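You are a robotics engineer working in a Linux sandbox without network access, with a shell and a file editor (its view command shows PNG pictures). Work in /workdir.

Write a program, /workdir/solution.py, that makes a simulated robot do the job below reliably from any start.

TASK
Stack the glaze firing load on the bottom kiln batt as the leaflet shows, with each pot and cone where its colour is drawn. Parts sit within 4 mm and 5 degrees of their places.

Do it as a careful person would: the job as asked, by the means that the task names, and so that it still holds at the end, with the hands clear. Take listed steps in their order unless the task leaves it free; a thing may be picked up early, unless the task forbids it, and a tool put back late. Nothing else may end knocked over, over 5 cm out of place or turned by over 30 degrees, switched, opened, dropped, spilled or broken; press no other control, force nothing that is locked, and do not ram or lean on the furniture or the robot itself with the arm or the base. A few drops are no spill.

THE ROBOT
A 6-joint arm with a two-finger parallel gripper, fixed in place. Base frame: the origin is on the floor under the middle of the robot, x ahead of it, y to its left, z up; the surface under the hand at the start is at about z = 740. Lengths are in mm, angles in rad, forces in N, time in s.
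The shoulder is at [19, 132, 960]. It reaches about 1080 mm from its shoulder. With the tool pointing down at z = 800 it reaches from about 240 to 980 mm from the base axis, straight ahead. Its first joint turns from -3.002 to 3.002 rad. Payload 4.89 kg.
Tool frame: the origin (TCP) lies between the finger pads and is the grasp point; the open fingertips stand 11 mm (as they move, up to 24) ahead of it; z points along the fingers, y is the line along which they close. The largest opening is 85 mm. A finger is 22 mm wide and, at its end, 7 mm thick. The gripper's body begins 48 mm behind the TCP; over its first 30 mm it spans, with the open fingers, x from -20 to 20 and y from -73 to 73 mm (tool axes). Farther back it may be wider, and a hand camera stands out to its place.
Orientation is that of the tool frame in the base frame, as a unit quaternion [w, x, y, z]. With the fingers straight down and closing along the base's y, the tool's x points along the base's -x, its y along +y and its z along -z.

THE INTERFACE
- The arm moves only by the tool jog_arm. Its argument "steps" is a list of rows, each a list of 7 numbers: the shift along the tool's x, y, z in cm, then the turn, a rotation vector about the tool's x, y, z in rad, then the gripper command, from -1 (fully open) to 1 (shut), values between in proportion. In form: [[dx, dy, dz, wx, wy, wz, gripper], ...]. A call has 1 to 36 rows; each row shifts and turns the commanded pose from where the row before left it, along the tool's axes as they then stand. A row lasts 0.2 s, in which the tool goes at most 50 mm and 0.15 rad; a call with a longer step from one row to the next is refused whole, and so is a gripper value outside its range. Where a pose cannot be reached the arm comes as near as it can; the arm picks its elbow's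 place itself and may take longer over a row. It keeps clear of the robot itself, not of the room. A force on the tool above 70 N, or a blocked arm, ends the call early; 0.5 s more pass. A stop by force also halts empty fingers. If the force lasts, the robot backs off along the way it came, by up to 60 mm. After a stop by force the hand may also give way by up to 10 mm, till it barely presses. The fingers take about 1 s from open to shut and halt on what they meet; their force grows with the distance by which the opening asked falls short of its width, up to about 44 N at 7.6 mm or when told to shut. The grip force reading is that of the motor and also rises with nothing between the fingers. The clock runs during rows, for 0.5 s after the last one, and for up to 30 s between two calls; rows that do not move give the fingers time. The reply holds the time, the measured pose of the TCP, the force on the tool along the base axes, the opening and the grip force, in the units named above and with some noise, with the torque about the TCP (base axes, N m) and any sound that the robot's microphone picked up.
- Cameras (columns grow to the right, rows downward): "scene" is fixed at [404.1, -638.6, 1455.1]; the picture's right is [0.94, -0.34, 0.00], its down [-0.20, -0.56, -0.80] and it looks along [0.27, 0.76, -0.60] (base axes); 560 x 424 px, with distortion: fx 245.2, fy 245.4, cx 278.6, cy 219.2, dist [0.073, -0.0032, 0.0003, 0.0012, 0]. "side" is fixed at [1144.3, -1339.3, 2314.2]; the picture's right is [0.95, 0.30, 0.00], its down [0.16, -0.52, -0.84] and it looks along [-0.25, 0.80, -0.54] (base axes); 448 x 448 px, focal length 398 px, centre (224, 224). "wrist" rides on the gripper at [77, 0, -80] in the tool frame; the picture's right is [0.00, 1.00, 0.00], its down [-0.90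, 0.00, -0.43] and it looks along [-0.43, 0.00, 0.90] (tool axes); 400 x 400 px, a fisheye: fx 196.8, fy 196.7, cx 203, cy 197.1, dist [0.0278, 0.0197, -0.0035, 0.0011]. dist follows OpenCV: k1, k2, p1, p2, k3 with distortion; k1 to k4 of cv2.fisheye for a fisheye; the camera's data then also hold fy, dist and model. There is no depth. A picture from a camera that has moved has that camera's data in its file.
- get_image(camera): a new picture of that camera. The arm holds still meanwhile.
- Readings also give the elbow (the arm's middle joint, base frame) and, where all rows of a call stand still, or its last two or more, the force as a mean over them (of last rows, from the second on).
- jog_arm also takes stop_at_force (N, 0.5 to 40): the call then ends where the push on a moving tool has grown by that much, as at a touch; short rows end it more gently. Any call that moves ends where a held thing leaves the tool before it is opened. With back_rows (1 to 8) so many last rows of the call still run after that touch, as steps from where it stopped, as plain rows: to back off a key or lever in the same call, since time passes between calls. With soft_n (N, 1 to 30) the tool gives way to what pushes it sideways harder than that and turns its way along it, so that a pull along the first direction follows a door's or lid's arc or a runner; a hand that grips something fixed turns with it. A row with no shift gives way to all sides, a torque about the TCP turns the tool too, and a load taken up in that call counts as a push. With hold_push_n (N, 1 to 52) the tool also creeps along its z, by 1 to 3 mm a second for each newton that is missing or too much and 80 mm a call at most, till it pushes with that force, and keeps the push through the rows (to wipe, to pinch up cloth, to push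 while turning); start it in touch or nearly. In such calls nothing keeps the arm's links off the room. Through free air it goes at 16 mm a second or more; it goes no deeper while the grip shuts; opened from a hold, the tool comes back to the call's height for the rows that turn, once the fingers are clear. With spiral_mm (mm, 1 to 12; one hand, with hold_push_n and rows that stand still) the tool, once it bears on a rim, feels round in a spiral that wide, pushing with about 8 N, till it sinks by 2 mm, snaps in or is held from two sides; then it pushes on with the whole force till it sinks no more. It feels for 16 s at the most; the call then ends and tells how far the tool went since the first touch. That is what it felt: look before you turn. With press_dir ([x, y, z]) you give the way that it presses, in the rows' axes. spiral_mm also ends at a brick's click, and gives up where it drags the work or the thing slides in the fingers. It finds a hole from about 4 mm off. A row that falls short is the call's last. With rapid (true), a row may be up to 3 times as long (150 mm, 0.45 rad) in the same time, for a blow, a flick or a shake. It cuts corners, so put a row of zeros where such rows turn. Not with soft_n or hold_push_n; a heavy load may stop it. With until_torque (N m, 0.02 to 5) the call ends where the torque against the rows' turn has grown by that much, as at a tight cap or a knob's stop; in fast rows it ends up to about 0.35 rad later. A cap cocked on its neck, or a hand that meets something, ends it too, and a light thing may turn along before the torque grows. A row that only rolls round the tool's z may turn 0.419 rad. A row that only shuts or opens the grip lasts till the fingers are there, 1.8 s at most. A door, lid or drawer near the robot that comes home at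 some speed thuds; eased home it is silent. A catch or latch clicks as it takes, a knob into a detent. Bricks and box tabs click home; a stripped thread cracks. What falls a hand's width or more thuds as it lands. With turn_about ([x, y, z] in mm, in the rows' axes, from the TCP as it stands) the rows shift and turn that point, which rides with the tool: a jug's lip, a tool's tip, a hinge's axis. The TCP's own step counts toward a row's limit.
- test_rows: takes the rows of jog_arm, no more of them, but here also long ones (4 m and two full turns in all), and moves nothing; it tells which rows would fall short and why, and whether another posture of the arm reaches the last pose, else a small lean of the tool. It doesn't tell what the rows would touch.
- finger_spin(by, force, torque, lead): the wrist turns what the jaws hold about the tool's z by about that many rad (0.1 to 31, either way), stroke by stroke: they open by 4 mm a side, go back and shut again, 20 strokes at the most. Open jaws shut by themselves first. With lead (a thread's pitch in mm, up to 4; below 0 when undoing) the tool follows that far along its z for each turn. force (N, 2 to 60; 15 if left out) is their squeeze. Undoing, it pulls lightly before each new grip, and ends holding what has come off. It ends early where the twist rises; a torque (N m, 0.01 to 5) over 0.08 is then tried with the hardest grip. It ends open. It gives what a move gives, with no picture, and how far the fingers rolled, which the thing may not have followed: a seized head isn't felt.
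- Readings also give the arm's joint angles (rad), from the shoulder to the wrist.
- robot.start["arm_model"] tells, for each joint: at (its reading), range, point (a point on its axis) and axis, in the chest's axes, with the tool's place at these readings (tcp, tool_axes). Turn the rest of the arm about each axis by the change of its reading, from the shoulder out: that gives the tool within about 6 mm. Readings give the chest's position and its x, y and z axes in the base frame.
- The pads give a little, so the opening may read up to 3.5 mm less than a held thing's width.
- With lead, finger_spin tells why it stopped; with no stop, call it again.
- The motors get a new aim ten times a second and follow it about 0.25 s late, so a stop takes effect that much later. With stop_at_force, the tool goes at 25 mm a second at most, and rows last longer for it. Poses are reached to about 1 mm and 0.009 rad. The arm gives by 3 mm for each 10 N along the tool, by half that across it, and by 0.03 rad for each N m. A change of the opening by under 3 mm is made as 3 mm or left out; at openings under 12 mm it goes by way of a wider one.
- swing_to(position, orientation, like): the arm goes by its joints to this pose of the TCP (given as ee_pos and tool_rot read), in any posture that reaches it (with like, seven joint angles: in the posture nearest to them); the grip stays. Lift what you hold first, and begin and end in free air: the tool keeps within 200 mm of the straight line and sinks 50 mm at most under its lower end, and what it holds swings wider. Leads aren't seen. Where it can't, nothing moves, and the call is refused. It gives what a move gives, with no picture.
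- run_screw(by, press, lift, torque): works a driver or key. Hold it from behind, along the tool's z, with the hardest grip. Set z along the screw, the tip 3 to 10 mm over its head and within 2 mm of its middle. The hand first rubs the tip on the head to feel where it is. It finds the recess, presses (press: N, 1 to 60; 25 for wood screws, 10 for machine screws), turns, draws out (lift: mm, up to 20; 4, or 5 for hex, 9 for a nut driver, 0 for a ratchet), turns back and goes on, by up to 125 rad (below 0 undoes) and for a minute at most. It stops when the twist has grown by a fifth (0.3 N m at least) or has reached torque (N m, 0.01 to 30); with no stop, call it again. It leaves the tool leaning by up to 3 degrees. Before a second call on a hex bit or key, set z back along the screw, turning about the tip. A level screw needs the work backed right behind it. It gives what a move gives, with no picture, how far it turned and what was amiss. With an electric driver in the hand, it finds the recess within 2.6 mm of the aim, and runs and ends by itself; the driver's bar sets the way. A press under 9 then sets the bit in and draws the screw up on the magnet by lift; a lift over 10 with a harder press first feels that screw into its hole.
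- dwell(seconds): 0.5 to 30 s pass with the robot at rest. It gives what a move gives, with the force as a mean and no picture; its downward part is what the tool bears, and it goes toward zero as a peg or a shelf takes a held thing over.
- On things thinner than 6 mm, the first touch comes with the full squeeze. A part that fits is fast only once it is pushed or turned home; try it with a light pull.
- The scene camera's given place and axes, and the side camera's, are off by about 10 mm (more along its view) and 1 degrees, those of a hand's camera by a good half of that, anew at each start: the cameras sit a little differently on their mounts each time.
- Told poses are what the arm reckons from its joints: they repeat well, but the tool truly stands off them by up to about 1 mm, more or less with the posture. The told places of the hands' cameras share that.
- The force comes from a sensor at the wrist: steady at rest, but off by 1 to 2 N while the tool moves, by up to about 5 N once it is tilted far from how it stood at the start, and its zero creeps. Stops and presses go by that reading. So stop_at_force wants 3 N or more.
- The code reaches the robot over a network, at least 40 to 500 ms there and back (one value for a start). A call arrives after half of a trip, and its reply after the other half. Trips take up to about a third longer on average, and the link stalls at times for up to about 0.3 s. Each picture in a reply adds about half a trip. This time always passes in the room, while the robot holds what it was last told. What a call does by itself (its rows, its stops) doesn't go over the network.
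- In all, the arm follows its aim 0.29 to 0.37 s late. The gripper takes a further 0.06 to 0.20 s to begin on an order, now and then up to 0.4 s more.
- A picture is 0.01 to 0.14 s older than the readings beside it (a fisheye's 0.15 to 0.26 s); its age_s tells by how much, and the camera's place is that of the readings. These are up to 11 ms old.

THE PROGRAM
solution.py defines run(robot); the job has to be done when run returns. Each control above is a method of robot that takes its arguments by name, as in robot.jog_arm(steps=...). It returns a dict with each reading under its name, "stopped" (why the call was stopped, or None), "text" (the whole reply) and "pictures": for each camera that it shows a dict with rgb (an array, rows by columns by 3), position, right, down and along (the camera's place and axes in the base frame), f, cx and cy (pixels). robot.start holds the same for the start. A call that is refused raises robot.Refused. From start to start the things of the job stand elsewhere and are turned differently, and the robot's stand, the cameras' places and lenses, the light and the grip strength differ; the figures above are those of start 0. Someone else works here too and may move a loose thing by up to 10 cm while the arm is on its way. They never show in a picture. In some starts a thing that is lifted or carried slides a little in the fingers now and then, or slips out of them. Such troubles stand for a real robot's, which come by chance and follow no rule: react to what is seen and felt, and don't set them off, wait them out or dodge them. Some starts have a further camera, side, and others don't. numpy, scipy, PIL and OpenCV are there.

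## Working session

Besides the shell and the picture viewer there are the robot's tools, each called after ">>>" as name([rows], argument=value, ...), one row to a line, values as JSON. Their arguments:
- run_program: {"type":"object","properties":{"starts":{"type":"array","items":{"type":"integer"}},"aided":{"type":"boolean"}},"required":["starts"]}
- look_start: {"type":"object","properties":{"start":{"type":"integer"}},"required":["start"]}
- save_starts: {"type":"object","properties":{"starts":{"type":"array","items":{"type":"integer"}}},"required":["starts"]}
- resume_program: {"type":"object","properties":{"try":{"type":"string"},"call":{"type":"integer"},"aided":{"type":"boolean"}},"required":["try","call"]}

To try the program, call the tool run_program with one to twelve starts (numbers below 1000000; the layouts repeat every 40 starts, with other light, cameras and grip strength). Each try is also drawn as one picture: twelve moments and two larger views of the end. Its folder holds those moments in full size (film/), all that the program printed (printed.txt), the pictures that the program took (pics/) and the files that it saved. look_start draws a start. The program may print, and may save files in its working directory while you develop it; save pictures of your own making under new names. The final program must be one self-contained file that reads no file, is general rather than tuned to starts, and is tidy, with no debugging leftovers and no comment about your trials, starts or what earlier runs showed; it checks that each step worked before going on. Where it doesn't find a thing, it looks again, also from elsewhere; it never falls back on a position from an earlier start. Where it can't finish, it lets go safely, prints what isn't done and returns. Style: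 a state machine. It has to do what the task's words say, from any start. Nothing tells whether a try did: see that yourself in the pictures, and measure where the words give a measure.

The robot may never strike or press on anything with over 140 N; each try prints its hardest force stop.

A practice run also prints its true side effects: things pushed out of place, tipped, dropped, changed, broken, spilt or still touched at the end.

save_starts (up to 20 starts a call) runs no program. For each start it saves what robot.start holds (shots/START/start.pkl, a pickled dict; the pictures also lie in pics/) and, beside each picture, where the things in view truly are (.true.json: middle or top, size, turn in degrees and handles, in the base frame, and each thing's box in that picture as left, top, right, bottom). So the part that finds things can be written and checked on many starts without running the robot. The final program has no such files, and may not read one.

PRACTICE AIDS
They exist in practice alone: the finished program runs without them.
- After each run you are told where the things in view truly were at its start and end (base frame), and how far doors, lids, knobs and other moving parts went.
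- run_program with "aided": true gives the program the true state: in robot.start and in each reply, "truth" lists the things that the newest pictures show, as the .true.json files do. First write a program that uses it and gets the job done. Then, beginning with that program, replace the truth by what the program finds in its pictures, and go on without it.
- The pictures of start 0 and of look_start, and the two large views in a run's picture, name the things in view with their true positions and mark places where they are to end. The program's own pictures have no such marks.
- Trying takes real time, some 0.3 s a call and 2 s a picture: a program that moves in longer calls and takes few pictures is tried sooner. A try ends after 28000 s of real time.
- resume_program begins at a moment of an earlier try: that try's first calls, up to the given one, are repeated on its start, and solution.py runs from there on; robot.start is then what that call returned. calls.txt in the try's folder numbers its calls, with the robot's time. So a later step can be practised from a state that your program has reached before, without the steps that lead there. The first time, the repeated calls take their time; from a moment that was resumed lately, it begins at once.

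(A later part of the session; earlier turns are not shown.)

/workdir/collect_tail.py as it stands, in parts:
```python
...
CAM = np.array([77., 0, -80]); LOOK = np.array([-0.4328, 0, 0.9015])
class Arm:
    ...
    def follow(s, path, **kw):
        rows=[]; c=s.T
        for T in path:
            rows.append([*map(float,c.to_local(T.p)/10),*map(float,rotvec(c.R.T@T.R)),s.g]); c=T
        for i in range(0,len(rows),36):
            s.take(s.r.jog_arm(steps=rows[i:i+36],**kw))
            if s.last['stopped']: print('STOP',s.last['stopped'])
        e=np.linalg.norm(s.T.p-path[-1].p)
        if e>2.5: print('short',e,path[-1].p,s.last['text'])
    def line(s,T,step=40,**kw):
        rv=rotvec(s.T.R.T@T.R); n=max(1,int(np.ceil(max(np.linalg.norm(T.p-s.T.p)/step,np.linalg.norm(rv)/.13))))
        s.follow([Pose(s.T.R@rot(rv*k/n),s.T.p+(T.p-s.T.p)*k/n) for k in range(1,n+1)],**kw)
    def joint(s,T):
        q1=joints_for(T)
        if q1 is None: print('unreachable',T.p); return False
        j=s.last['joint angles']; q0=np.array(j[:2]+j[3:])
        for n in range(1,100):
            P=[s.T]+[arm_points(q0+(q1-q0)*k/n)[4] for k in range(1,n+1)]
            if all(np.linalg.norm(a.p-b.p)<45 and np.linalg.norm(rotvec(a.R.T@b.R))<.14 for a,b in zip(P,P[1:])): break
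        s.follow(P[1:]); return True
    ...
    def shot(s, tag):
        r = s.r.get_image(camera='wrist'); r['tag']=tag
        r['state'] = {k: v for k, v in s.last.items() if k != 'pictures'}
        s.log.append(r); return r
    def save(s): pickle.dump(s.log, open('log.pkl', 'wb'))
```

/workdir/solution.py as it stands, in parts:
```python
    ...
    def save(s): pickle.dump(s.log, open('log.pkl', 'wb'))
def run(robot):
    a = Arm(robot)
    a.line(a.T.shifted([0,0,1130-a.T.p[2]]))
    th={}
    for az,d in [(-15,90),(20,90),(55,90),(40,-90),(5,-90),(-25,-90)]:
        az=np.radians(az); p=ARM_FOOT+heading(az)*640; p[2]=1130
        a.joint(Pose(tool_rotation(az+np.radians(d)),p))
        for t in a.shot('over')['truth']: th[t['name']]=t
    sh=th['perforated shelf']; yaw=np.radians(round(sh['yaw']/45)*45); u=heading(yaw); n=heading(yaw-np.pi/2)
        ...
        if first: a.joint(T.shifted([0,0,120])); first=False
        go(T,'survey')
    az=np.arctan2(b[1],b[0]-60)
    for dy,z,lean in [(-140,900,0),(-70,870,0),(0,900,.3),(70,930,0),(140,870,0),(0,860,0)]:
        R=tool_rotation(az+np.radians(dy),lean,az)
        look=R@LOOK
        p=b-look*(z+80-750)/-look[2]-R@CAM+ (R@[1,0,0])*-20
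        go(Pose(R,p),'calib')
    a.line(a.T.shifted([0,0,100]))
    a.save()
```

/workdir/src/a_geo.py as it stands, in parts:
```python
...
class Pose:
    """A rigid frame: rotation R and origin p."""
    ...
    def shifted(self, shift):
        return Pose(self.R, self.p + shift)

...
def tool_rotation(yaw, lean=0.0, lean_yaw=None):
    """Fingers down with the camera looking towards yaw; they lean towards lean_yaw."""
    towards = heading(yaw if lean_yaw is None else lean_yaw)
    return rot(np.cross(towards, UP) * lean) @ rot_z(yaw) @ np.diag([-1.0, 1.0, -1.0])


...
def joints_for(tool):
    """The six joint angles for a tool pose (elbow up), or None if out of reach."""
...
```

>>> run_program(starts=[44,45,53,58], aided=true)

```text
start 44: the program ran to its end; ended at 66 s after 47 calls; force stops 0; side effects: none; picture: runs/006_start44/film.png
truly, at the start (base frame, mm): bottom kiln batt middle [800.0, 50.0, 750.0], turned 90.0 degrees; kiln prop middle [537.0, -341.0, 776.0], turned 109.0 degrees; round setter middle [827.0, -332.0, 754.0], turned 117.0 degrees; kiln prop middle [643.0, -213.0, 785.0], turned -179.0 degrees; round setter middle [910.0, -278.0, 754.0], turned -150.0 degrees; kiln prop middle [628.0, 72.0, 776.0], turned 109.0 degrees; round setter middle [840.0, -118.0, 754.0], turned -168.0 degrees; blue thumb pot middle [728.0, -208.0, 771.0], turned 95.0 degrees; yellow thumb pot middle [728.0, -306.0, 771.0], turned 66.0 degrees; teal thumb pot middle [925.0, -167.0, 771.0], turned 144.0 degrees; pink thumb pot middle [832.0, -220.0, 771.0], turned -30.0 degrees; green thumb pot middle [741.0, -84.0, 764.0], turned -177.0 degrees; perforated shelf middle [727.0, 330.0, 773.0], turned 82.0 degrees; cone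 holder middle [927.0, 263.0, 757.0], turned -111.0 degrees; red firing cone middle [851.0, 374.0, 779.0], turned 82.0 degrees; white firing cone middle [835.0, 256.0, 779.0], turned 82.0 degrees
truly, at the end (base frame, mm): bottom kiln batt middle [800.0, 50.0, 750.0], turned 90.0 degrees; kiln prop middle [537.0, -341.0, 776.0], turned 109.0 degrees; round setter middle [827.0, -332.0, 754.0], turned 117.0 degrees; kiln prop middle [643.0, -213.0, 785.0], turned -179.0 degrees; round setter middle [910.0, -278.0, 754.0], turned -150.0 degrees; kiln prop middle [628.0, 72.0, 776.0], turned 109.0 degrees; round setter middle [840.0, -118.0, 754.0], turned -168.0 degrees; blue thumb pot middle [728.0, -208.0, 771.0], turned 95.0 degrees; yellow thumb pot middle [728.0, -306.0, 771.0], turned 66.0 degrees; teal thumb pot middle [925.0, -167.0, 771.0], turned 144.0 degrees; pink thumb pot middle [832.0, -220.0, 771.0], turned -30.0 degrees; green thumb pot middle [741.0, -84.0, 764.0], turned -177.0 degrees; perforated shelf middle [727.0, 330.0, 773.0], turned 82.0 degrees; cone holder middle [927.0, 263.0, 757.0], turned -111.0 degrees; red firing cone middle [851.0, 374.0, 779.0], turned 82.0 degrees; white firing cone middle [835.0, 256.0, 779.0], turned 82.0 degrees

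start 45: the program ran to its end; ended at 78 s after 47 calls; force stops 0; side effects: none; picture: runs/006_start45/film.png
truly, at the start (base frame, mm): bottom kiln batt middle [860.0, 144.0, 750.0], turned 171.0 degrees; kiln prop middle [634.0, -293.0, 785.0], turned -172.0 degrees; round setter middle [924.0, -43.0, 751.0], turned -64.0 degrees; kiln prop middle [578.0, -130.0, 753.0], turned -94.0 degrees; round setter middle [729.0, -180.0, 754.0], turned -56.0 degrees; kiln prop middle [615.0, 8.0, 776.0], turned -165.0 degrees; round setter middle [899.0, -148.0, 754.0], turned -20.0 degrees; blue thumb pot middle [824.0, -92.0, 771.0], turned 90.0 degrees; yellow thumb pot middle [743.0, -268.0, 771.0], turned 90.0 degrees; teal thumb pot middle [824.0, -268.0, 771.0], turned 90.0 degrees; pink thumb pot middle [824.0, -180.0, 771.0], turned 90.0 degrees; green thumb pot middle [730.0, -81.0, 771.0], turned -76.0 degrees; perforated shelf middle [715.0, 409.0, 773.0], turned 83.0 degrees; cone holder middle [943.0, 454.0, 757.0], turned -163.0 degrees; red firing cone middle [839.0, 455.0, 779.0], turned 83.0 degrees; white firing cone middle [824.0, 336.0, 779.0], turned 83.0 degrees
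truly, at the end (base frame, mm): bottom kiln batt middle [860.0, 144.0, 750.0], turned 171.0 degrees; kiln prop middle [634.0, -293.0, 785.0], turned -172.0 degrees; round setter middle [924.0, -43.0, 751.0], turned -64.0 degrees; kiln prop middle [578.0, -130.0, 753.0], turned -94.0 degrees; round setter middle [729.0, -180.0, 754.0], turned -56.0 degrees; kiln prop middle [615.0, 8.0, 776.0], turned -165.0 degrees; round setter middle [899.0, -148.0, 754.0], turned -20.0 degrees; blue thumb pot middle [824.0, -92.0, 771.0], turned 90.0 degrees; yellow thumb pot middle [743.0, -268.0, 771.0], turned 90.0 degrees; teal thumb pot middle [824.0, -268.0, 771.0], turned 90.0 degrees; pink thumb pot middle [824.0, -180.0, 771.0], turned 90.0 degrees; green thumb pot middle [730.0, -81.0, 771.0], turned -76.0 degrees; perforated shelf middle [715.0, 409.0, 773.0], turned 83.0 degrees; cone holder middle [943.0, 454.0, 757.0], turned -163.0 degrees; red firing cone middle [839.0, 455.0, 779.0], turned 83.0 degrees; white firing cone middle [824.0, 336.0, 779.0], turned 83.0 degrees
short 2.6324893162934146 [892. -68. 930.] clock: 51.4
ee_pos: [889.7, -69.0, 930.8]
tool_rot: [0.001, 0.736, 0.677, 0.004]
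ft_force: [-0.2, 0.1, 0.2]
torque: [-0.04, -0.03, 0.0]
width: 85.2
finger_force: 0.1
joint angles: [-0.246, 0.895, 0.0, 0.812, 1.714, 1.566, 1.408]
elbow: [383.1, -74.3, 1225.7]
joints allow a turn about the tool's z of: [1.571, -4.363]
chest position: [0.1, -0.1, 960.0]
chest axes: [[1.0, -0.0001, 0.0], [0.0001, 1.0, 0.0001], [0.0, -0.0001, 1.0]]

start 53: the program ran to its end; ended at 67 s after 47 calls; force stops 0; side effects: none; picture: runs/006_start53/film.png
truly, at the start (base frame, mm): bottom kiln batt middle [644.0, 58.0, 750.0], turned -91.0 degrees; kiln prop middle [852.0, 462.0, 753.0], turned -82.0 degrees; round setter middle [541.0, 425.0, 754.0], turned 120.0 degrees; kiln prop middle [880.0, 295.0, 776.0], turned -10.0 degrees; round setter middle [509.0, 316.0, 754.0], turned -4.0 degrees; kiln prop middle [815.0, 15.0, 776.0], turned -4.0 degrees; round setter middle [541.0, 240.0, 754.0], turned -87.0 degrees; blue thumb pot middle [627.0, 330.0, 771.0], turned 64.0 degrees; yellow thumb pot middle [706.0, 224.0, 771.0], turned -102.0 degrees; teal thumb pot middle [612.0, 421.0, 771.0], turned -87.0 degrees; pink thumb pot middle [714.0, 354.0, 771.0], turned 95.0 degrees; green thumb pot middle [627.0, 227.0, 771.0], turned 104.0 degrees; perforated shelf middle [715.0, -214.0, 773.0], turned -88.0 degrees; cone holder middle [498.0, -95.0, 757.0], turned 67.0 degrees; red firing cone middle [600.0, -279.0, 779.0], turned -88.0 degrees; white firing cone middle [595.0, -159.0, 779.0], turned -88.0 degrees
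truly, at the end (base frame, mm): bottom kiln batt middle [644.0, 58.0, 750.0], turned -91.0 degrees; kiln prop middle [852.0, 462.0, 753.0], turned -82.0 degrees; round setter middle [541.0, 425.0, 754.0], turned 120.0 degrees; kiln prop middle [880.0, 295.0, 776.0], turned -10.0 degrees; round setter middle [509.0, 316.0, 754.0], turned -4.0 degrees; kiln prop middle [815.0, 15.0, 776.0], turned -4.0 degrees; round setter middle [541.0, 240.0, 754.0], turned -87.0 degrees; blue thumb pot middle [627.0, 330.0, 771.0], turned 64.0 degrees; yellow thumb pot middle [706.0, 224.0, 771.0], turned -102.0 degrees; teal thumb pot middle [612.0, 421.0, 771.0], turned -87.0 degrees; pink thumb pot middle [714.0, 354.0, 771.0], turned 95.0 degrees; green thumb pot middle [627.0, 227.0, 771.0], turned 104.0 degrees; perforated shelf middle [715.0, -214.0, 773.0], turned -88.0 degrees; cone holder middle [498.0, -95.0, 757.0], turned 67.0 degrees; red firing cone middle [600.0, -279.0, 779.0], turned -88.0 degrees; white firing cone middle [595.0, -159.0, 779.0], turned -88.0 degrees
short 3.185925691789818 [ 640.0369837  -270.47568751 1130.        ] clock: 20.9
ee_pos: [640.8, -268.8, 1132.6]
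tool_rot: [0.002, 0.842, 0.539, -0.004]
ft_force: [0.1, 0.3, 1.0]
torque: [-0.02, 0.01, 0.01]
width: 85.1
finger_force: 0.1
joint angles: [-0.641, 0.321, 0.0, 1.22, 1.543, 1.58, 1.363]
elbow: [172.0, -75.1, 1362.9]
joints allow a turn about the tool's z of: [1.571, -4.363]
chest position: [0.0, -0.2, 960.0]
chest axes: [[1.0, 0.0, 0.0], [0.0, 1.0, 0.0], [0.0, 0.0, 1.0]]
short 3.0430248108724482 [ 638.  483. 1050.] clock: 26.4
ee_pos: [640.9, 482.1, 1050.2]
tool_rot: [0.003, -0.34, 0.94, -0.001]
ft_force: [0.8, -0.2, 0.3]
torque: [0.01, 0.13, -0.01]
width: 85.1
finger_force: 0.0
joint angles: [0.515, 0.628, 0.0, 0.976, 1.609, 1.573, -0.18]
elbow: [274.0, 129.1, 1304.0]
joints allow a turn about the tool's z of: [3.142, -2.793]
chest position: [0.0, -0.2, 960.0]
chest axes: [[1.0, 0.0, 0.0], [0.0, 1.0, 0.0], [0.0, 0.0, 1.0]]

start 58: the program ran to its end; ended at 69 s after 46 calls; force stops 0; side effects: none; picture: runs/006_start58/film.png
truly, at the start (base frame, mm): bottom kiln batt middle [529.0, 624.0, 750.0], turned -135.0 degrees; kiln prop middle [728.0, 257.0, 785.0], turned -119.0 degrees; round setter middle [898.0, 492.0, 754.0], turned 49.0 degrees; kiln prop middle [695.0, 315.0, 785.0], turned -80.0 degrees; round setter middle [786.0, 614.0, 754.0], turned -91.0 degrees; kiln prop middle [534.0, 446.0, 776.0], turned -91.0 degrees; round setter middle [795.0, 437.0, 754.0], turned 99.0 degrees; blue thumb pot middle [719.0, 518.0, 771.0], turned 135.0 degrees; yellow thumb pot middle [777.0, 319.0, 771.0], turned 135.0 degrees; teal thumb pot middle [715.0, 395.0, 771.0], turned -86.0 degrees; pink thumb pot middle [860.0, 373.0, 771.0], turned -19.0 degrees; green thumb pot middle [641.0, 474.0, 771.0], turned 65.0 degrees; perforated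 shelf middle [316.0, 749.0, 773.0], turned 137.0 degrees; cone holder middle [440.0, 948.0, 757.0], turned 16.0 degrees; red firing cone middle [352.0, 875.0, 779.0], turned 137.0 degrees; white firing cone middle [440.0, 793.0, 779.0], turned 137.0 degrees
truly, at the end (base frame, mm): bottom kiln batt middle [529.0, 624.0, 750.0], turned -135.0 degrees; kiln prop middle [728.0, 257.0, 785.0], turned -119.0 degrees; round setter middle [898.0, 492.0, 754.0], turned 49.0 degrees; kiln prop middle [695.0, 315.0, 785.0], turned -80.0 degrees; round setter middle [786.0, 614.0, 754.0], turned -91.0 degrees; kiln prop middle [534.0, 446.0, 776.0], turned -91.0 degrees; round setter middle [795.0, 437.0, 754.0], turned 99.0 degrees; blue thumb pot middle [719.0, 518.0, 771.0], turned 135.0 degrees; yellow thumb pot middle [777.0, 319.0, 771.0], turned 135.0 degrees; teal thumb pot middle [715.0, 395.0, 771.0], turned -86.0 degrees; pink thumb pot middle [860.0, 373.0, 771.0], turned -19.0 degrees; green thumb pot middle [641.0, 474.0, 771.0], turned 65.0 degrees; perforated shelf middle [316.0, 749.0, 773.0], turned 137.0 degrees; cone holder middle [440.0, 948.0, 757.0], turned 16.0 degrees; red firing cone middle [352.0, 875.0, 779.0], turned 137.0 degrees; white firing cone middle [440.0, 793.0, 779.0], turned 137.0 degrees
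short 2.9297441670871684 [ 661.4032773   218.89289173 1130.        ] clock: 10.4
ee_pos: [661.1, 219.7, 1127.2]
tool_rot: [0.003, 0.82, -0.572, 0.004]
ft_force: [0.6, -0.3, 0.7]
torque: [0.04, 0.08, 0.0]
width: 85.2
finger_force: 0.1
joint angles: [0.143, 0.321, 0.0, 1.236, 1.557, 1.58, -1.78]
elbow: [192.0, 25.9, 1363.1]
joints allow a turn about the tool's z of: [4.712, -1.222]
chest position: [0.0, -0.1, 960.1]
chest axes: [[1.0, 0.0001, 0.0], [-0.0001, 1.0, 0.0], [0.0, 0.0, 1.0]]
unreachable [ 863.30064864  310.59379566 1050.        ]
short 3.911526384883323 [863.30064864 310.59379566 930.        ] clock: 29.9
ee_pos: [862.4, 309.7, 926.3]
tool_rot: [0.0, -0.185, 0.983, -0.004]
ft_force: [0.5, 0.1, 0.5]
torque: [-0.03, 0.07, 0.0]
width: 85.2
finger_force: 0.1
joint angles: [0.213, 1.004, 0.0, 0.618, 1.621, 1.578, -0.159]
elbow: [409.0, 83.0, 1188.1]
joints allow a turn about the tool's z of: [3.142, -2.793]
chest position: [0.0, -0.1, 960.1]
chest axes: [[1.0, 0.0, 0.0], [0.0, 1.0, 0.0], [0.0, 0.0, 1.0]]
```

```bash
cd /workdir; python3 - <<'E'
import pickle,cv2,numpy as np
rows=[]
for s in (44,45,53,58):
    L=pickle.load(open(f'runs/006_start{s}/log.pkl','rb'))
    P=[l['pictures']['wrist'] for l in L]
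    print(s,P[0]['f'],P[0]['cx'],P[0]['cy'],P[0]['dist'],[round(p['age_s'],2) for p in P[:4]])
    rows.append(np.hstack([P[k]['rgb'][:,:,::-1] for k in (0,1,4,7,10)]))
cv2.imwrite('v/a.png',np.vstack(rows))
E
```

```text
44 196.8 203.0 197.1 [ 0.0278  0.0197 -0.0035  0.0011] [0.25, 0.24, 0.24, 0.25]
45 196.8 203.0 197.1 [ 0.0278  0.0197 -0.0035  0.0011] [0.19, 0.19, 0.19, 0.2]
53 196.8 203.0 197.1 [ 0.0278  0.0197 -0.0035  0.0011] [0.18, 0.18, 0.19, 0.17]
58 196.8 203.0 197.1 [ 0.0278  0.0197 -0.0035  0.0011] [0.2, 0.22, 0.22, 0.22]
```

View /workdir/v/a.png

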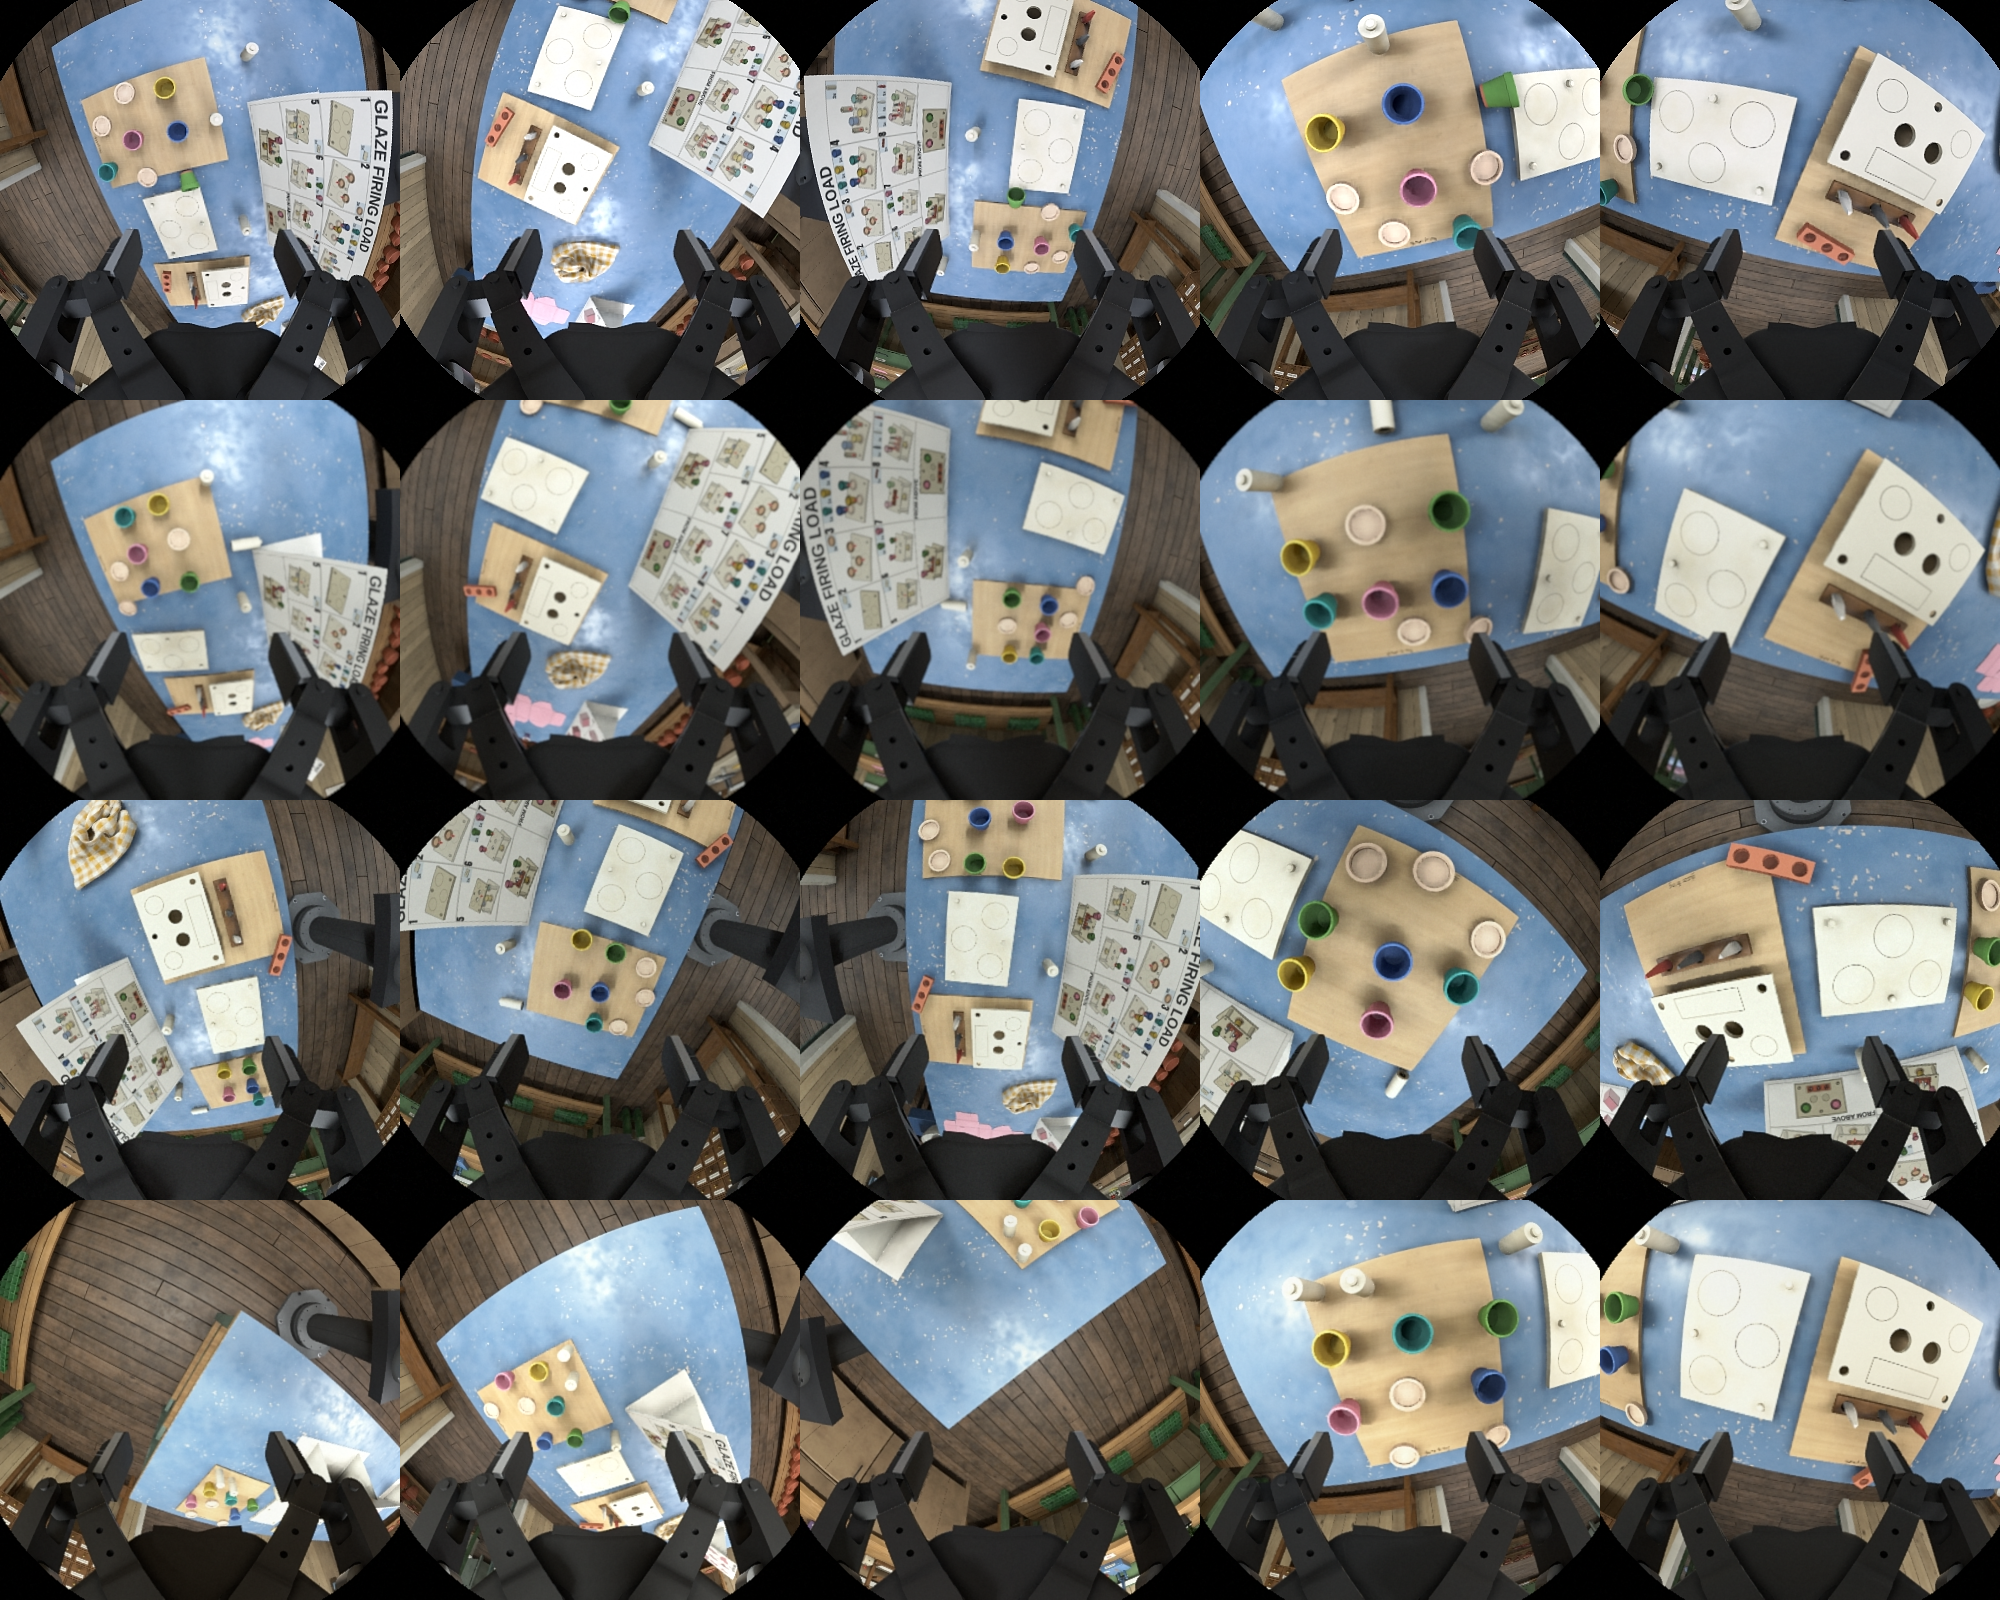

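```bash
cd /workdir; python3 - <<'E'
s=open('collect_tail.py').read()
s=s.replace("""        for i in range(0,len(rows),36):""","""        rows+=[[0,0,0,0,0,0,s.g]]*4
        for i in range(0,len(rows),36):""").replace("print('short',e,path[-1].p,s.last['text'])","print('short',e,path[-1].p)")
open('collect_tail.py','w').write(s)
t=open('solution.py').read()
run=t[t.index('def run(robot)'):]
run=run.replace("""    a.line(a.T.shifted([0,0,100]))
    a.save()""","""    a.line(a.T.shifted([0,0,100]))
    if abs(b[0]-774)<2 and abs(b[1]-35)<2:
        def close(t,yaw,lean,d,dz=0):
            R=tool_rotation(np.radians(yaw),np.radians(lean)); T=Pose(R,np.array(t)-R@LOOK*d-R@CAM+[0,0,dz])
            H=Pose(R,[T.p[0],T.p[1],930])
            if joints_for(T) is None or joints_for(H) is None or joints_for(T)[1]>1.15: print('no',t,yaw); return
            a.joint(H); a.line(T); a.shot('close'); a.line(H); print(T.p.round())
        close((826,335,790),0,30,135,25)
        close((826,275,790),70,30,135,25)
        close((826,335,790),120,30,135,25)
        close((826,335,780),170,0,140,20)
        close((728,-123,780),-140,30,140,25)
        close((729,-231,755),-20,10,135,10)
        close((610,29,790),-100,35,140,25)
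        close((850,60,755),60,30,135,15)
        close((774,35,755),150,30,165,15)
    a.save()""")
open('collect_run.py','w').write(run)
E
cat src/a_geo.py collect_tail.py collect_run.py > solution.py
```

```text
(no output)
```

>>> run_program(starts=[0,82,95,112,89,85,98,84], aided=true)

```text
start 0: the program ran to its end; ended at 167 s after 84 calls; force stops 0; side effects: none; picture: runs/007_start0/film.png
truly, at the start (base frame, mm): bottom kiln batt middle [774.0, 35.0, 750.0], turned 95.0 degrees; kiln prop middle [588.0, -344.0, 776.0], turned 131.0 degrees; round setter middle [905.0, -318.0, 754.0], turned 90.0 degrees; kiln prop middle [636.0, -174.0, 785.0], turned 84.0 degrees; round setter middle [729.0, -231.0, 754.0], turned 17.0 degrees; kiln prop middle [610.0, 29.0, 776.0], turned -146.0 degrees; round setter middle [942.0, -91.0, 751.0], turned 81.0 degrees; blue thumb pot middle [859.0, -171.0, 771.0], turned -7.0 degrees; yellow thumb pot middle [745.0, -331.0, 771.0], turned -10.0 degrees; teal thumb pot middle [824.0, -318.0, 771.0], turned 90.0 degrees; pink thumb pot middle [876.0, -239.0, 771.0], turned -81.0 degrees; green thumb pot middle [728.0, -123.0, 771.0], turned -92.0 degrees; perforated shelf middle [709.0, 337.0, 773.0], turned 89.0 degrees; cone holder middle [919.0, 353.0, 757.0], turned 55.0 degrees; red firing cone middle [827.0, 395.0, 779.0], turned 89.0 degrees; white firing cone middle [825.0, 275.0, 779.0], turned 89.0 degrees
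truly, at the end (base frame, mm): bottom kiln batt middle [774.0, 35.0, 750.0], turned 95.0 degrees; kiln prop middle [588.0, -344.0, 776.0], turned 131.0 degrees; round setter middle [905.0, -318.0, 754.0], turned 90.0 degrees; kiln prop middle [636.0, -174.0, 785.0], turned 84.0 degrees; round setter middle [729.0, -231.0, 754.0], turned 17.0 degrees; kiln prop middle [610.0, 29.0, 776.0], turned -146.0 degrees; round setter middle [942.0, -91.0, 751.0], turned 81.0 degrees; blue thumb pot middle [859.0, -171.0, 771.0], turned -7.0 degrees; yellow thumb pot middle [745.0, -331.0, 771.0], turned -10.0 degrees; teal thumb pot middle [824.0, -318.0, 771.0], turned 90.0 degrees; pink thumb pot middle [876.0, -239.0, 771.0], turned -81.0 degrees; green thumb pot middle [728.0, -123.0, 771.0], turned -92.0 degrees; perforated shelf middle [709.0, 337.0, 773.0], turned 89.0 degrees; cone holder middle [919.0, 353.0, 757.0], turned 55.0 degrees; red firing cone middle [827.0, 395.0, 779.0], turned 89.0 degrees; white firing cone middle [825.0, 275.0, 779.0], turned 89.0 degrees
[821. 335. 860.]
[824. 271. 860.]
[828. 331. 860.]
[810. 338. 846.]
[ 735. -117.  853.]
[ 739. -235.  809.]
[612.  42. 862.]
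[848.  56. 815.]
[800.  20. 832.]

start 82: the program ran to its end; ended at 84 s after 47 calls; force stops 0; side effects: none; picture: runs/007_start82/film.png
truly, at the start (base frame, mm): bottom kiln batt middle [769.0, 199.0, 750.0], turned -76.0 degrees; kiln prop middle [687.0, -169.0, 785.0], turned -41.0 degrees; round setter middle [905.0, -168.0, 754.0], turned 90.0 degrees; kiln prop middle [485.0, -150.0, 776.0], turned 37.0 degrees; round setter middle [952.0, -82.0, 754.0], turned 52.0 degrees; kiln prop middle [663.0, 8.0, 785.0], turned 90.0 degrees; round setter middle [725.0, -83.0, 754.0], turned -69.0 degrees; blue thumb pot middle [825.0, 8.0, 771.0], turned 90.0 degrees; yellow thumb pot middle [820.0, -72.0, 771.0], turned 50.0 degrees; teal thumb pot middle [828.0, -199.0, 771.0], turned 178.0 degrees; pink thumb pot middle [892.0, 26.0, 771.0], turned -65.0 degrees; green thumb pot middle [750.0, 25.0, 771.0], turned -102.0 degrees; perforated shelf middle [705.0, 517.0, 773.0], turned 93.0 degrees; cone holder middle [928.0, 428.0, 757.0], turned -33.0 degrees; red firing cone middle [818.0, 584.0, 779.0], turned 93.0 degrees; white firing cone middle [825.0, 464.0, 779.0], turned 93.0 degrees
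truly, at the end (base frame, mm): bottom kiln batt middle [769.0, 199.0, 750.0], turned -76.0 degrees; kiln prop middle [687.0, -169.0, 785.0], turned -41.0 degrees; round setter middle [905.0, -168.0, 754.0], turned 90.0 degrees; kiln prop middle [485.0, -150.0, 776.0], turned 37.0 degrees; round setter middle [952.0, -82.0, 754.0], turned 52.0 degrees; kiln prop middle [663.0, 8.0, 785.0], turned 90.0 degrees; round setter middle [725.0, -83.0, 754.0], turned -69.0 degrees; blue thumb pot middle [825.0, 8.0, 771.0], turned 90.0 degrees; yellow thumb pot middle [820.0, -72.0, 771.0], turned 50.0 degrees; teal thumb pot middle [828.0, -199.0, 771.0], turned 178.0 degrees; pink thumb pot middle [892.0, 26.0, 771.0], turned -65.0 degrees; green thumb pot middle [750.0, 25.0, 771.0], turned -102.0 degrees; perforated shelf middle [705.0, 517.0, 773.0], turned 93.0 degrees; cone holder middle [928.0, 428.0, 757.0], turned -33.0 degrees; red firing cone middle [818.0, 584.0, 779.0], turned 93.0 degrees; white firing cone middle [825.0, 464.0, 779.0], turned 93.0 degrees

start 95: the program ran to its end; ended at 83 s after 46 calls; force stops 0; side effects: none; picture: runs/007_start95/film.png
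truly, at the start (base frame, mm): bottom kiln batt middle [910.0, 40.0, 750.0], turned 98.0 degrees; kiln prop middle [738.0, -328.0, 785.0], turned 40.0 degrees; round setter middle [990.0, -335.0, 754.0], turned -31.0 degrees; kiln prop middle [539.0, -202.0, 776.0], turned -115.0 degrees; round setter middle [1003.0, -226.0, 754.0], turned 136.0 degrees; kiln prop middle [706.0, -25.0, 776.0], turned 61.0 degrees; round setter middle [878.0, -146.0, 754.0], turned -151.0 degrees; blue thumb pot middle [899.0, -230.0, 771.0], turned -112.0 degrees; yellow thumb pot middle [960.0, -144.0, 771.0], turned 72.0 degrees; teal thumb pot middle [884.0, -333.0, 771.0], turned -151.0 degrees; pink thumb pot middle [798.0, -219.0, 771.0], turned -44.0 degrees; green thumb pot middle [777.0, -126.0, 771.0], turned 161.0 degrees; perforated shelf middle [777.0, 309.0, 773.0], turned 94.0 degrees; cone holder middle [1001.0, 314.0, 757.0], turned 79.0 degrees; red firing cone middle [890.0, 376.0, 779.0], turned 94.0 degrees; white firing cone middle [898.0, 257.0, 779.0], turned 94.0 degrees
truly, at the end (base frame, mm): bottom kiln batt middle [910.0, 40.0, 750.0], turned 98.0 degrees; kiln prop middle [738.0, -328.0, 785.0], turned 40.0 degrees; round setter middle [990.0, -335.0, 754.0], turned -31.0 degrees; kiln prop middle [539.0, -202.0, 776.0], turned -115.0 degrees; round setter middle [1003.0, -226.0, 754.0], turned 136.0 degrees; kiln prop middle [706.0, -25.0, 776.0], turned 61.0 degrees; round setter middle [878.0, -146.0, 754.0], turned -151.0 degrees; blue thumb pot middle [899.0, -230.0, 771.0], turned -112.0 degrees; yellow thumb pot middle [960.0, -144.0, 771.0], turned 72.0 degrees; teal thumb pot middle [884.0, -333.0, 771.0], turned -151.0 degrees; pink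 thumb pot middle [798.0, -219.0, 771.0], turned -44.0 degrees; green thumb pot middle [777.0, -126.0, 771.0], turned 161.0 degrees; perforated shelf middle [777.0, 309.0, 773.0], turned 94.0 degrees; cone holder middle [1001.0, 314.0, 757.0], turned 79.0 degrees; red firing cone middle [890.0, 376.0, 779.0], turned 94.0 degrees; white firing cone middle [898.0, 257.0, 779.0], turned 94.0 degrees
unreachable [ 854. -388. 1050.]

start 112: the program ran to its end; ended at 88 s after 47 calls; force stops 0; side effects: none; picture: runs/007_start112/film.png
truly, at the start (base frame, mm): bottom kiln batt middle [783.0, 159.0, 750.0], turned 158.0 degrees; kiln prop middle [511.0, -236.0, 776.0], turned 69.0 degrees; round setter middle [905.0, -218.0, 754.0], turned 90.0 degrees; kiln prop middle [636.0, -157.0, 785.0], turned -57.0 degrees; round setter middle [821.0, -14.0, 754.0], turned 15.0 degrees; kiln prop middle [648.0, 8.0, 776.0], turned -95.0 degrees; round setter middle [928.0, -133.0, 754.0], turned 128.0 degrees; blue thumb pot middle [755.0, -118.0, 771.0], turned 60.0 degrees; yellow thumb pot middle [728.0, -248.0, 771.0], turned -56.0 degrees; teal thumb pot middle [833.0, -234.0, 771.0], turned 18.0 degrees; pink thumb pot middle [897.0, -44.0, 771.0], turned 59.0 degrees; green thumb pot middle [743.0, -42.0, 771.0], turned 90.0 degrees; perforated shelf middle [715.0, 435.0, 773.0], turned 90.0 degrees; cone holder middle [927.0, 302.0, 754.0], turned 180.0 degrees; red firing cone middle [832.0, 494.0, 779.0], turned 90.0 degrees; white firing cone middle [832.0, 374.0, 779.0], turned 90.0 degrees
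truly, at the end (base frame, mm): bottom kiln batt middle [783.0, 159.0, 750.0], turned 158.0 degrees; kiln prop middle [511.0, -236.0, 776.0], turned 69.0 degrees; round setter middle [905.0, -218.0, 754.0], turned 90.0 degrees; kiln prop middle [636.0, -157.0, 785.0], turned -57.0 degrees; round setter middle [821.0, -14.0, 754.0], turned 15.0 degrees; kiln prop middle [648.0, 8.0, 776.0], turned -95.0 degrees; round setter middle [928.0, -133.0, 754.0], turned 128.0 degrees; blue thumb pot middle [755.0, -118.0, 771.0], turned 60.0 degrees; yellow thumb pot middle [728.0, -248.0, 771.0], turned -56.0 degrees; teal thumb pot middle [833.0, -234.0, 771.0], turned 18.0 degrees; pink thumb pot middle [897.0, -44.0, 771.0], turned 59.0 degrees; green thumb pot middle [743.0, -42.0, 771.0], turned 90.0 degrees; perforated shelf middle [715.0, 435.0, 773.0], turned 90.0 degrees; cone holder middle [927.0, 302.0, 754.0], turned 180.0 degrees; red firing cone middle [832.0, 494.0, 779.0], turned 90.0 degrees; white firing cone middle [832.0, 374.0, 779.0], turned 90.0 degrees

start 89: the program ran to its end; ended at 88 s after 47 calls; force stops 0; side effects: none; picture: runs/007_start89/film.png
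truly, at the start (base frame, mm): bottom kiln batt middle [850.0, 179.0, 750.0], turned 175.0 degrees; kiln prop middle [548.0, -235.0, 776.0], turned 23.0 degrees; round setter middle [942.0, -213.0, 754.0], turned 165.0 degrees; kiln prop middle [603.0, -101.0, 753.0], turned -94.0 degrees; round setter middle [892.0, -127.0, 754.0], turned 3.0 degrees; kiln prop middle [651.0, 124.0, 776.0], turned -172.0 degrees; round setter middle [945.0, 2.0, 754.0], turned 129.0 degrees; blue thumb pot middle [829.0, -14.0, 771.0], turned 142.0 degrees; yellow thumb pot middle [760.0, -228.0, 771.0], turned -164.0 degrees; teal thumb pot middle [835.0, -211.0, 771.0], turned 89.0 degrees; pink thumb pot middle [809.0, -135.0, 771.0], turned 61.0 degrees; green thumb pot middle [758.0, -34.0, 771.0], turned 89.0 degrees; perforated shelf middle [710.0, 434.0, 773.0], turned 95.0 degrees; cone holder middle [928.0, 519.0, 757.0], turned -100.0 degrees; red firing cone middle [822.0, 503.0, 779.0], turned 95.0 degrees; white firing cone middle [832.0, 383.0, 779.0], turned 95.0 degrees
truly, at the end (base frame, mm): bottom kiln batt middle [850.0, 179.0, 750.0], turned 175.0 degrees; kiln prop middle [548.0, -235.0, 776.0], turned 23.0 degrees; round setter middle [942.0, -213.0, 754.0], turned 165.0 degrees; kiln prop middle [603.0, -101.0, 753.0], turned -94.0 degrees; round setter middle [892.0, -127.0, 754.0], turned 3.0 degrees; kiln prop middle [651.0, 124.0, 776.0], turned -172.0 degrees; round setter middle [945.0, 2.0, 754.0], turned 129.0 degrees; blue thumb pot middle [829.0, -14.0, 771.0], turned 142.0 degrees; yellow thumb pot middle [760.0, -228.0, 771.0], turned -164.0 degrees; teal thumb pot middle [835.0, -211.0, 771.0], turned 89.0 degrees; pink thumb pot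 middle [809.0, -135.0, 771.0], turned 61.0 degrees; green thumb pot middle [758.0, -34.0, 771.0], turned 89.0 degrees; perforated shelf middle [710.0, 434.0, 773.0], turned 95.0 degrees; cone holder middle [928.0, 519.0, 757.0], turned -100.0 degrees; red firing cone middle [822.0, 503.0, 779.0], turned 95.0 degrees; white firing cone middle [832.0, 383.0, 779.0], turned 95.0 degrees

start 85: the program ran to its end; ended at 89 s after 47 calls; force stops 0; side effects: none; picture: runs/007_start85/film.png
truly, at the start (base frame, mm): bottom kiln batt middle [860.0, 144.0, 750.0], turned 171.0 degrees; kiln prop middle [634.0, -293.0, 785.0], turned -172.0 degrees; round setter middle [924.0, -43.0, 751.0], turned -64.0 degrees; kiln prop middle [578.0, -130.0, 753.0], turned -94.0 degrees; round setter middle [729.0, -180.0, 754.0], turned -56.0 degrees; kiln prop middle [615.0, 8.0, 776.0], turned -165.0 degrees; round setter middle [899.0, -148.0, 754.0], turned -20.0 degrees; blue thumb pot middle [825.0, -92.0, 771.0], turned 90.0 degrees; yellow thumb pot middle [744.0, -268.0, 771.0], turned 90.0 degrees; teal thumb pot middle [825.0, -268.0, 771.0], turned 90.0 degrees; pink thumb pot middle [825.0, -180.0, 771.0], turned 90.0 degrees; green thumb pot middle [730.0, -81.0, 771.0], turned -76.0 degrees; perforated shelf middle [715.0, 409.0, 773.0], turned 83.0 degrees; cone holder middle [943.0, 454.0, 757.0], turned -163.0 degrees; red firing cone middle [838.0, 455.0, 779.0], turned 83.0 degrees; white firing cone middle [824.0, 336.0, 779.0], turned 83.0 degrees
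truly, at the end (base frame, mm): bottom kiln batt middle [860.0, 144.0, 750.0], turned 171.0 degrees; kiln prop middle [634.0, -293.0, 785.0], turned -172.0 degrees; round setter middle [924.0, -43.0, 751.0], turned -64.0 degrees; kiln prop middle [578.0, -130.0, 753.0], turned -94.0 degrees; round setter middle [729.0, -180.0, 754.0], turned -56.0 degrees; kiln prop middle [615.0, 8.0, 776.0], turned -165.0 degrees; round setter middle [899.0, -148.0, 754.0], turned -20.0 degrees; blue thumb pot middle [825.0, -92.0, 771.0], turned 90.0 degrees; yellow thumb pot middle [744.0, -268.0, 771.0], turned 90.0 degrees; teal thumb pot middle [825.0, -268.0, 771.0], turned 90.0 degrees; pink thumb pot middle [825.0, -180.0, 771.0], turned 90.0 degrees; green thumb pot middle [730.0, -81.0, 771.0], turned -76.0 degrees; perforated shelf middle [715.0, 409.0, 773.0], turned 83.0 degrees; cone holder middle [943.0, 454.0, 757.0], turned -163.0 degrees; red firing cone middle [838.0, 455.0, 779.0], turned 83.0 degrees; white firing cone middle [824.0, 336.0, 779.0], turned 83.0 degrees

start 98: the program ran to its end; ended at 95 s after 46 calls; force stops 0; side effects: none; picture: runs/007_start98/film.png
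truly, at the start (base frame, mm): bottom kiln batt middle [529.0, 624.0, 750.0], turned -135.0 degrees; kiln prop middle [728.0, 257.0, 785.0], turned -119.0 degrees; round setter middle [898.0, 492.0, 754.0], turned 49.0 degrees; kiln prop middle [695.0, 315.0, 785.0], turned -80.0 degrees; round setter middle [786.0, 614.0, 754.0], turned -91.0 degrees; kiln prop middle [534.0, 446.0, 776.0], turned -91.0 degrees; round setter middle [795.0, 437.0, 754.0], turned 99.0 degrees; blue thumb pot middle [719.0, 518.0, 771.0], turned 135.0 degrees; yellow thumb pot middle [777.0, 319.0, 771.0], turned 135.0 degrees; teal thumb pot middle [715.0, 395.0, 771.0], turned -86.0 degrees; pink thumb pot middle [860.0, 373.0, 771.0], turned -19.0 degrees; green thumb pot middle [641.0, 474.0, 771.0], turned 65.0 degrees; perforated shelf middle [316.0, 749.0, 773.0], turned 137.0 degrees; cone holder middle [440.0, 948.0, 757.0], turned 16.0 degrees; red firing cone middle [352.0, 875.0, 779.0], turned 137.0 degrees; white firing cone middle [440.0, 793.0, 779.0], turned 137.0 degrees
truly, at the end (base frame, mm): bottom kiln batt middle [529.0, 624.0, 750.0], turned -135.0 degrees; kiln prop middle [728.0, 257.0, 785.0], turned -119.0 degrees; round setter middle [898.0, 492.0, 754.0], turned 49.0 degrees; kiln prop middle [695.0, 315.0, 785.0], turned -80.0 degrees; round setter middle [786.0, 614.0, 754.0], turned -91.0 degrees; kiln prop middle [534.0, 446.0, 776.0], turned -91.0 degrees; round setter middle [795.0, 437.0, 754.0], turned 99.0 degrees; blue thumb pot middle [719.0, 518.0, 771.0], turned 135.0 degrees; yellow thumb pot middle [777.0, 319.0, 771.0], turned 135.0 degrees; teal thumb pot middle [715.0, 395.0, 771.0], turned -86.0 degrees; pink thumb pot middle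 [860.0, 373.0, 771.0], turned -19.0 degrees; green thumb pot middle [641.0, 474.0, 771.0], turned 65.0 degrees; perforated shelf middle [316.0, 749.0, 773.0], turned 137.0 degrees; cone holder middle [440.0, 948.0, 757.0], turned 16.0 degrees; red firing cone middle [352.0, 875.0, 779.0], turned 137.0 degrees; white firing cone middle [440.0, 793.0, 779.0], turned 137.0 degrees
unreachable [ 863.30064864  310.59379566 1050.        ]

start 84: the program ran to its end; ended at 99 s after 47 calls; force stops 0; side effects: none; picture: runs/007_start84/film.png
truly, at the start (base frame, mm): bottom kiln batt middle [800.0, 50.0, 750.0], turned 90.0 degrees; kiln prop middle [537.0, -341.0, 776.0], turned 109.0 degrees; round setter middle [827.0, -331.0, 754.0], turned 117.0 degrees; kiln prop middle [643.0, -213.0, 785.0], turned -179.0 degrees; round setter middle [910.0, -278.0, 754.0], turned -150.0 degrees; kiln prop middle [628.0, 72.0, 776.0], turned 109.0 degrees; round setter middle [840.0, -118.0, 754.0], turned -168.0 degrees; blue thumb pot middle [728.0, -208.0, 771.0], turned 95.0 degrees; yellow thumb pot middle [728.0, -306.0, 771.0], turned 66.0 degrees; teal thumb pot middle [926.0, -167.0, 771.0], turned 144.0 degrees; pink thumb pot middle [832.0, -219.0, 771.0], turned -30.0 degrees; green thumb pot middle [741.0, -84.0, 764.0], turned -177.0 degrees; perforated shelf middle [727.0, 330.0, 773.0], turned 82.0 degrees; cone holder middle [927.0, 263.0, 757.0], turned -111.0 degrees; red firing cone middle [851.0, 375.0, 779.0], turned 82.0 degrees; white firing cone middle [835.0, 256.0, 779.0], turned 82.0 degrees
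truly, at the end (base frame, mm): bottom kiln batt middle [800.0, 50.0, 750.0], turned 90.0 degrees; kiln prop middle [537.0, -341.0, 776.0], turned 109.0 degrees; round setter middle [827.0, -331.0, 754.0], turned 117.0 degrees; kiln prop middle [643.0, -213.0, 785.0], turned -179.0 degrees; round setter middle [910.0, -278.0, 754.0], turned -150.0 degrees; kiln prop middle [628.0, 72.0, 776.0], turned 109.0 degrees; round setter middle [840.0, -118.0, 754.0], turned -168.0 degrees; blue thumb pot middle [728.0, -208.0, 771.0], turned 95.0 degrees; yellow thumb pot middle [728.0, -306.0, 771.0], turned 66.0 degrees; teal thumb pot middle [926.0, -167.0, 771.0], turned 144.0 degrees; pink thumb pot middle [832.0, -219.0, 771.0], turned -30.0 degrees; green thumb pot middle [741.0, -84.0, 764.0], turned -177.0 degrees; perforated shelf middle [727.0, 330.0, 773.0], turned 82.0 degrees; cone holder middle [927.0, 263.0, 757.0], turned -111.0 degrees; red firing cone middle [851.0, 375.0, 779.0], turned 82.0 degrees; white firing cone middle [835.0, 256.0, 779.0], turned 82.0 degrees
```

```bash
cd /workdir
python3 - <<'E'
import pickle,cv2,numpy as np
L=[l for l in pickle.load(open('runs/007_start0/log.pkl','rb')) if l['tag']=='close']
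ims=[cv2.resize(l['pictures']['wrist']['rgb'][40:300,60:340,::-1],None,fx=2.2,fy=2.2,interpolation=cv2.INTER_CUBIC) for l in L]
cv2.imwrite('v/a.png',np.vstack([np.hstack(ims[i:i+3]) for i in (0,3,6)]))
E
```

```text
(no output)
```

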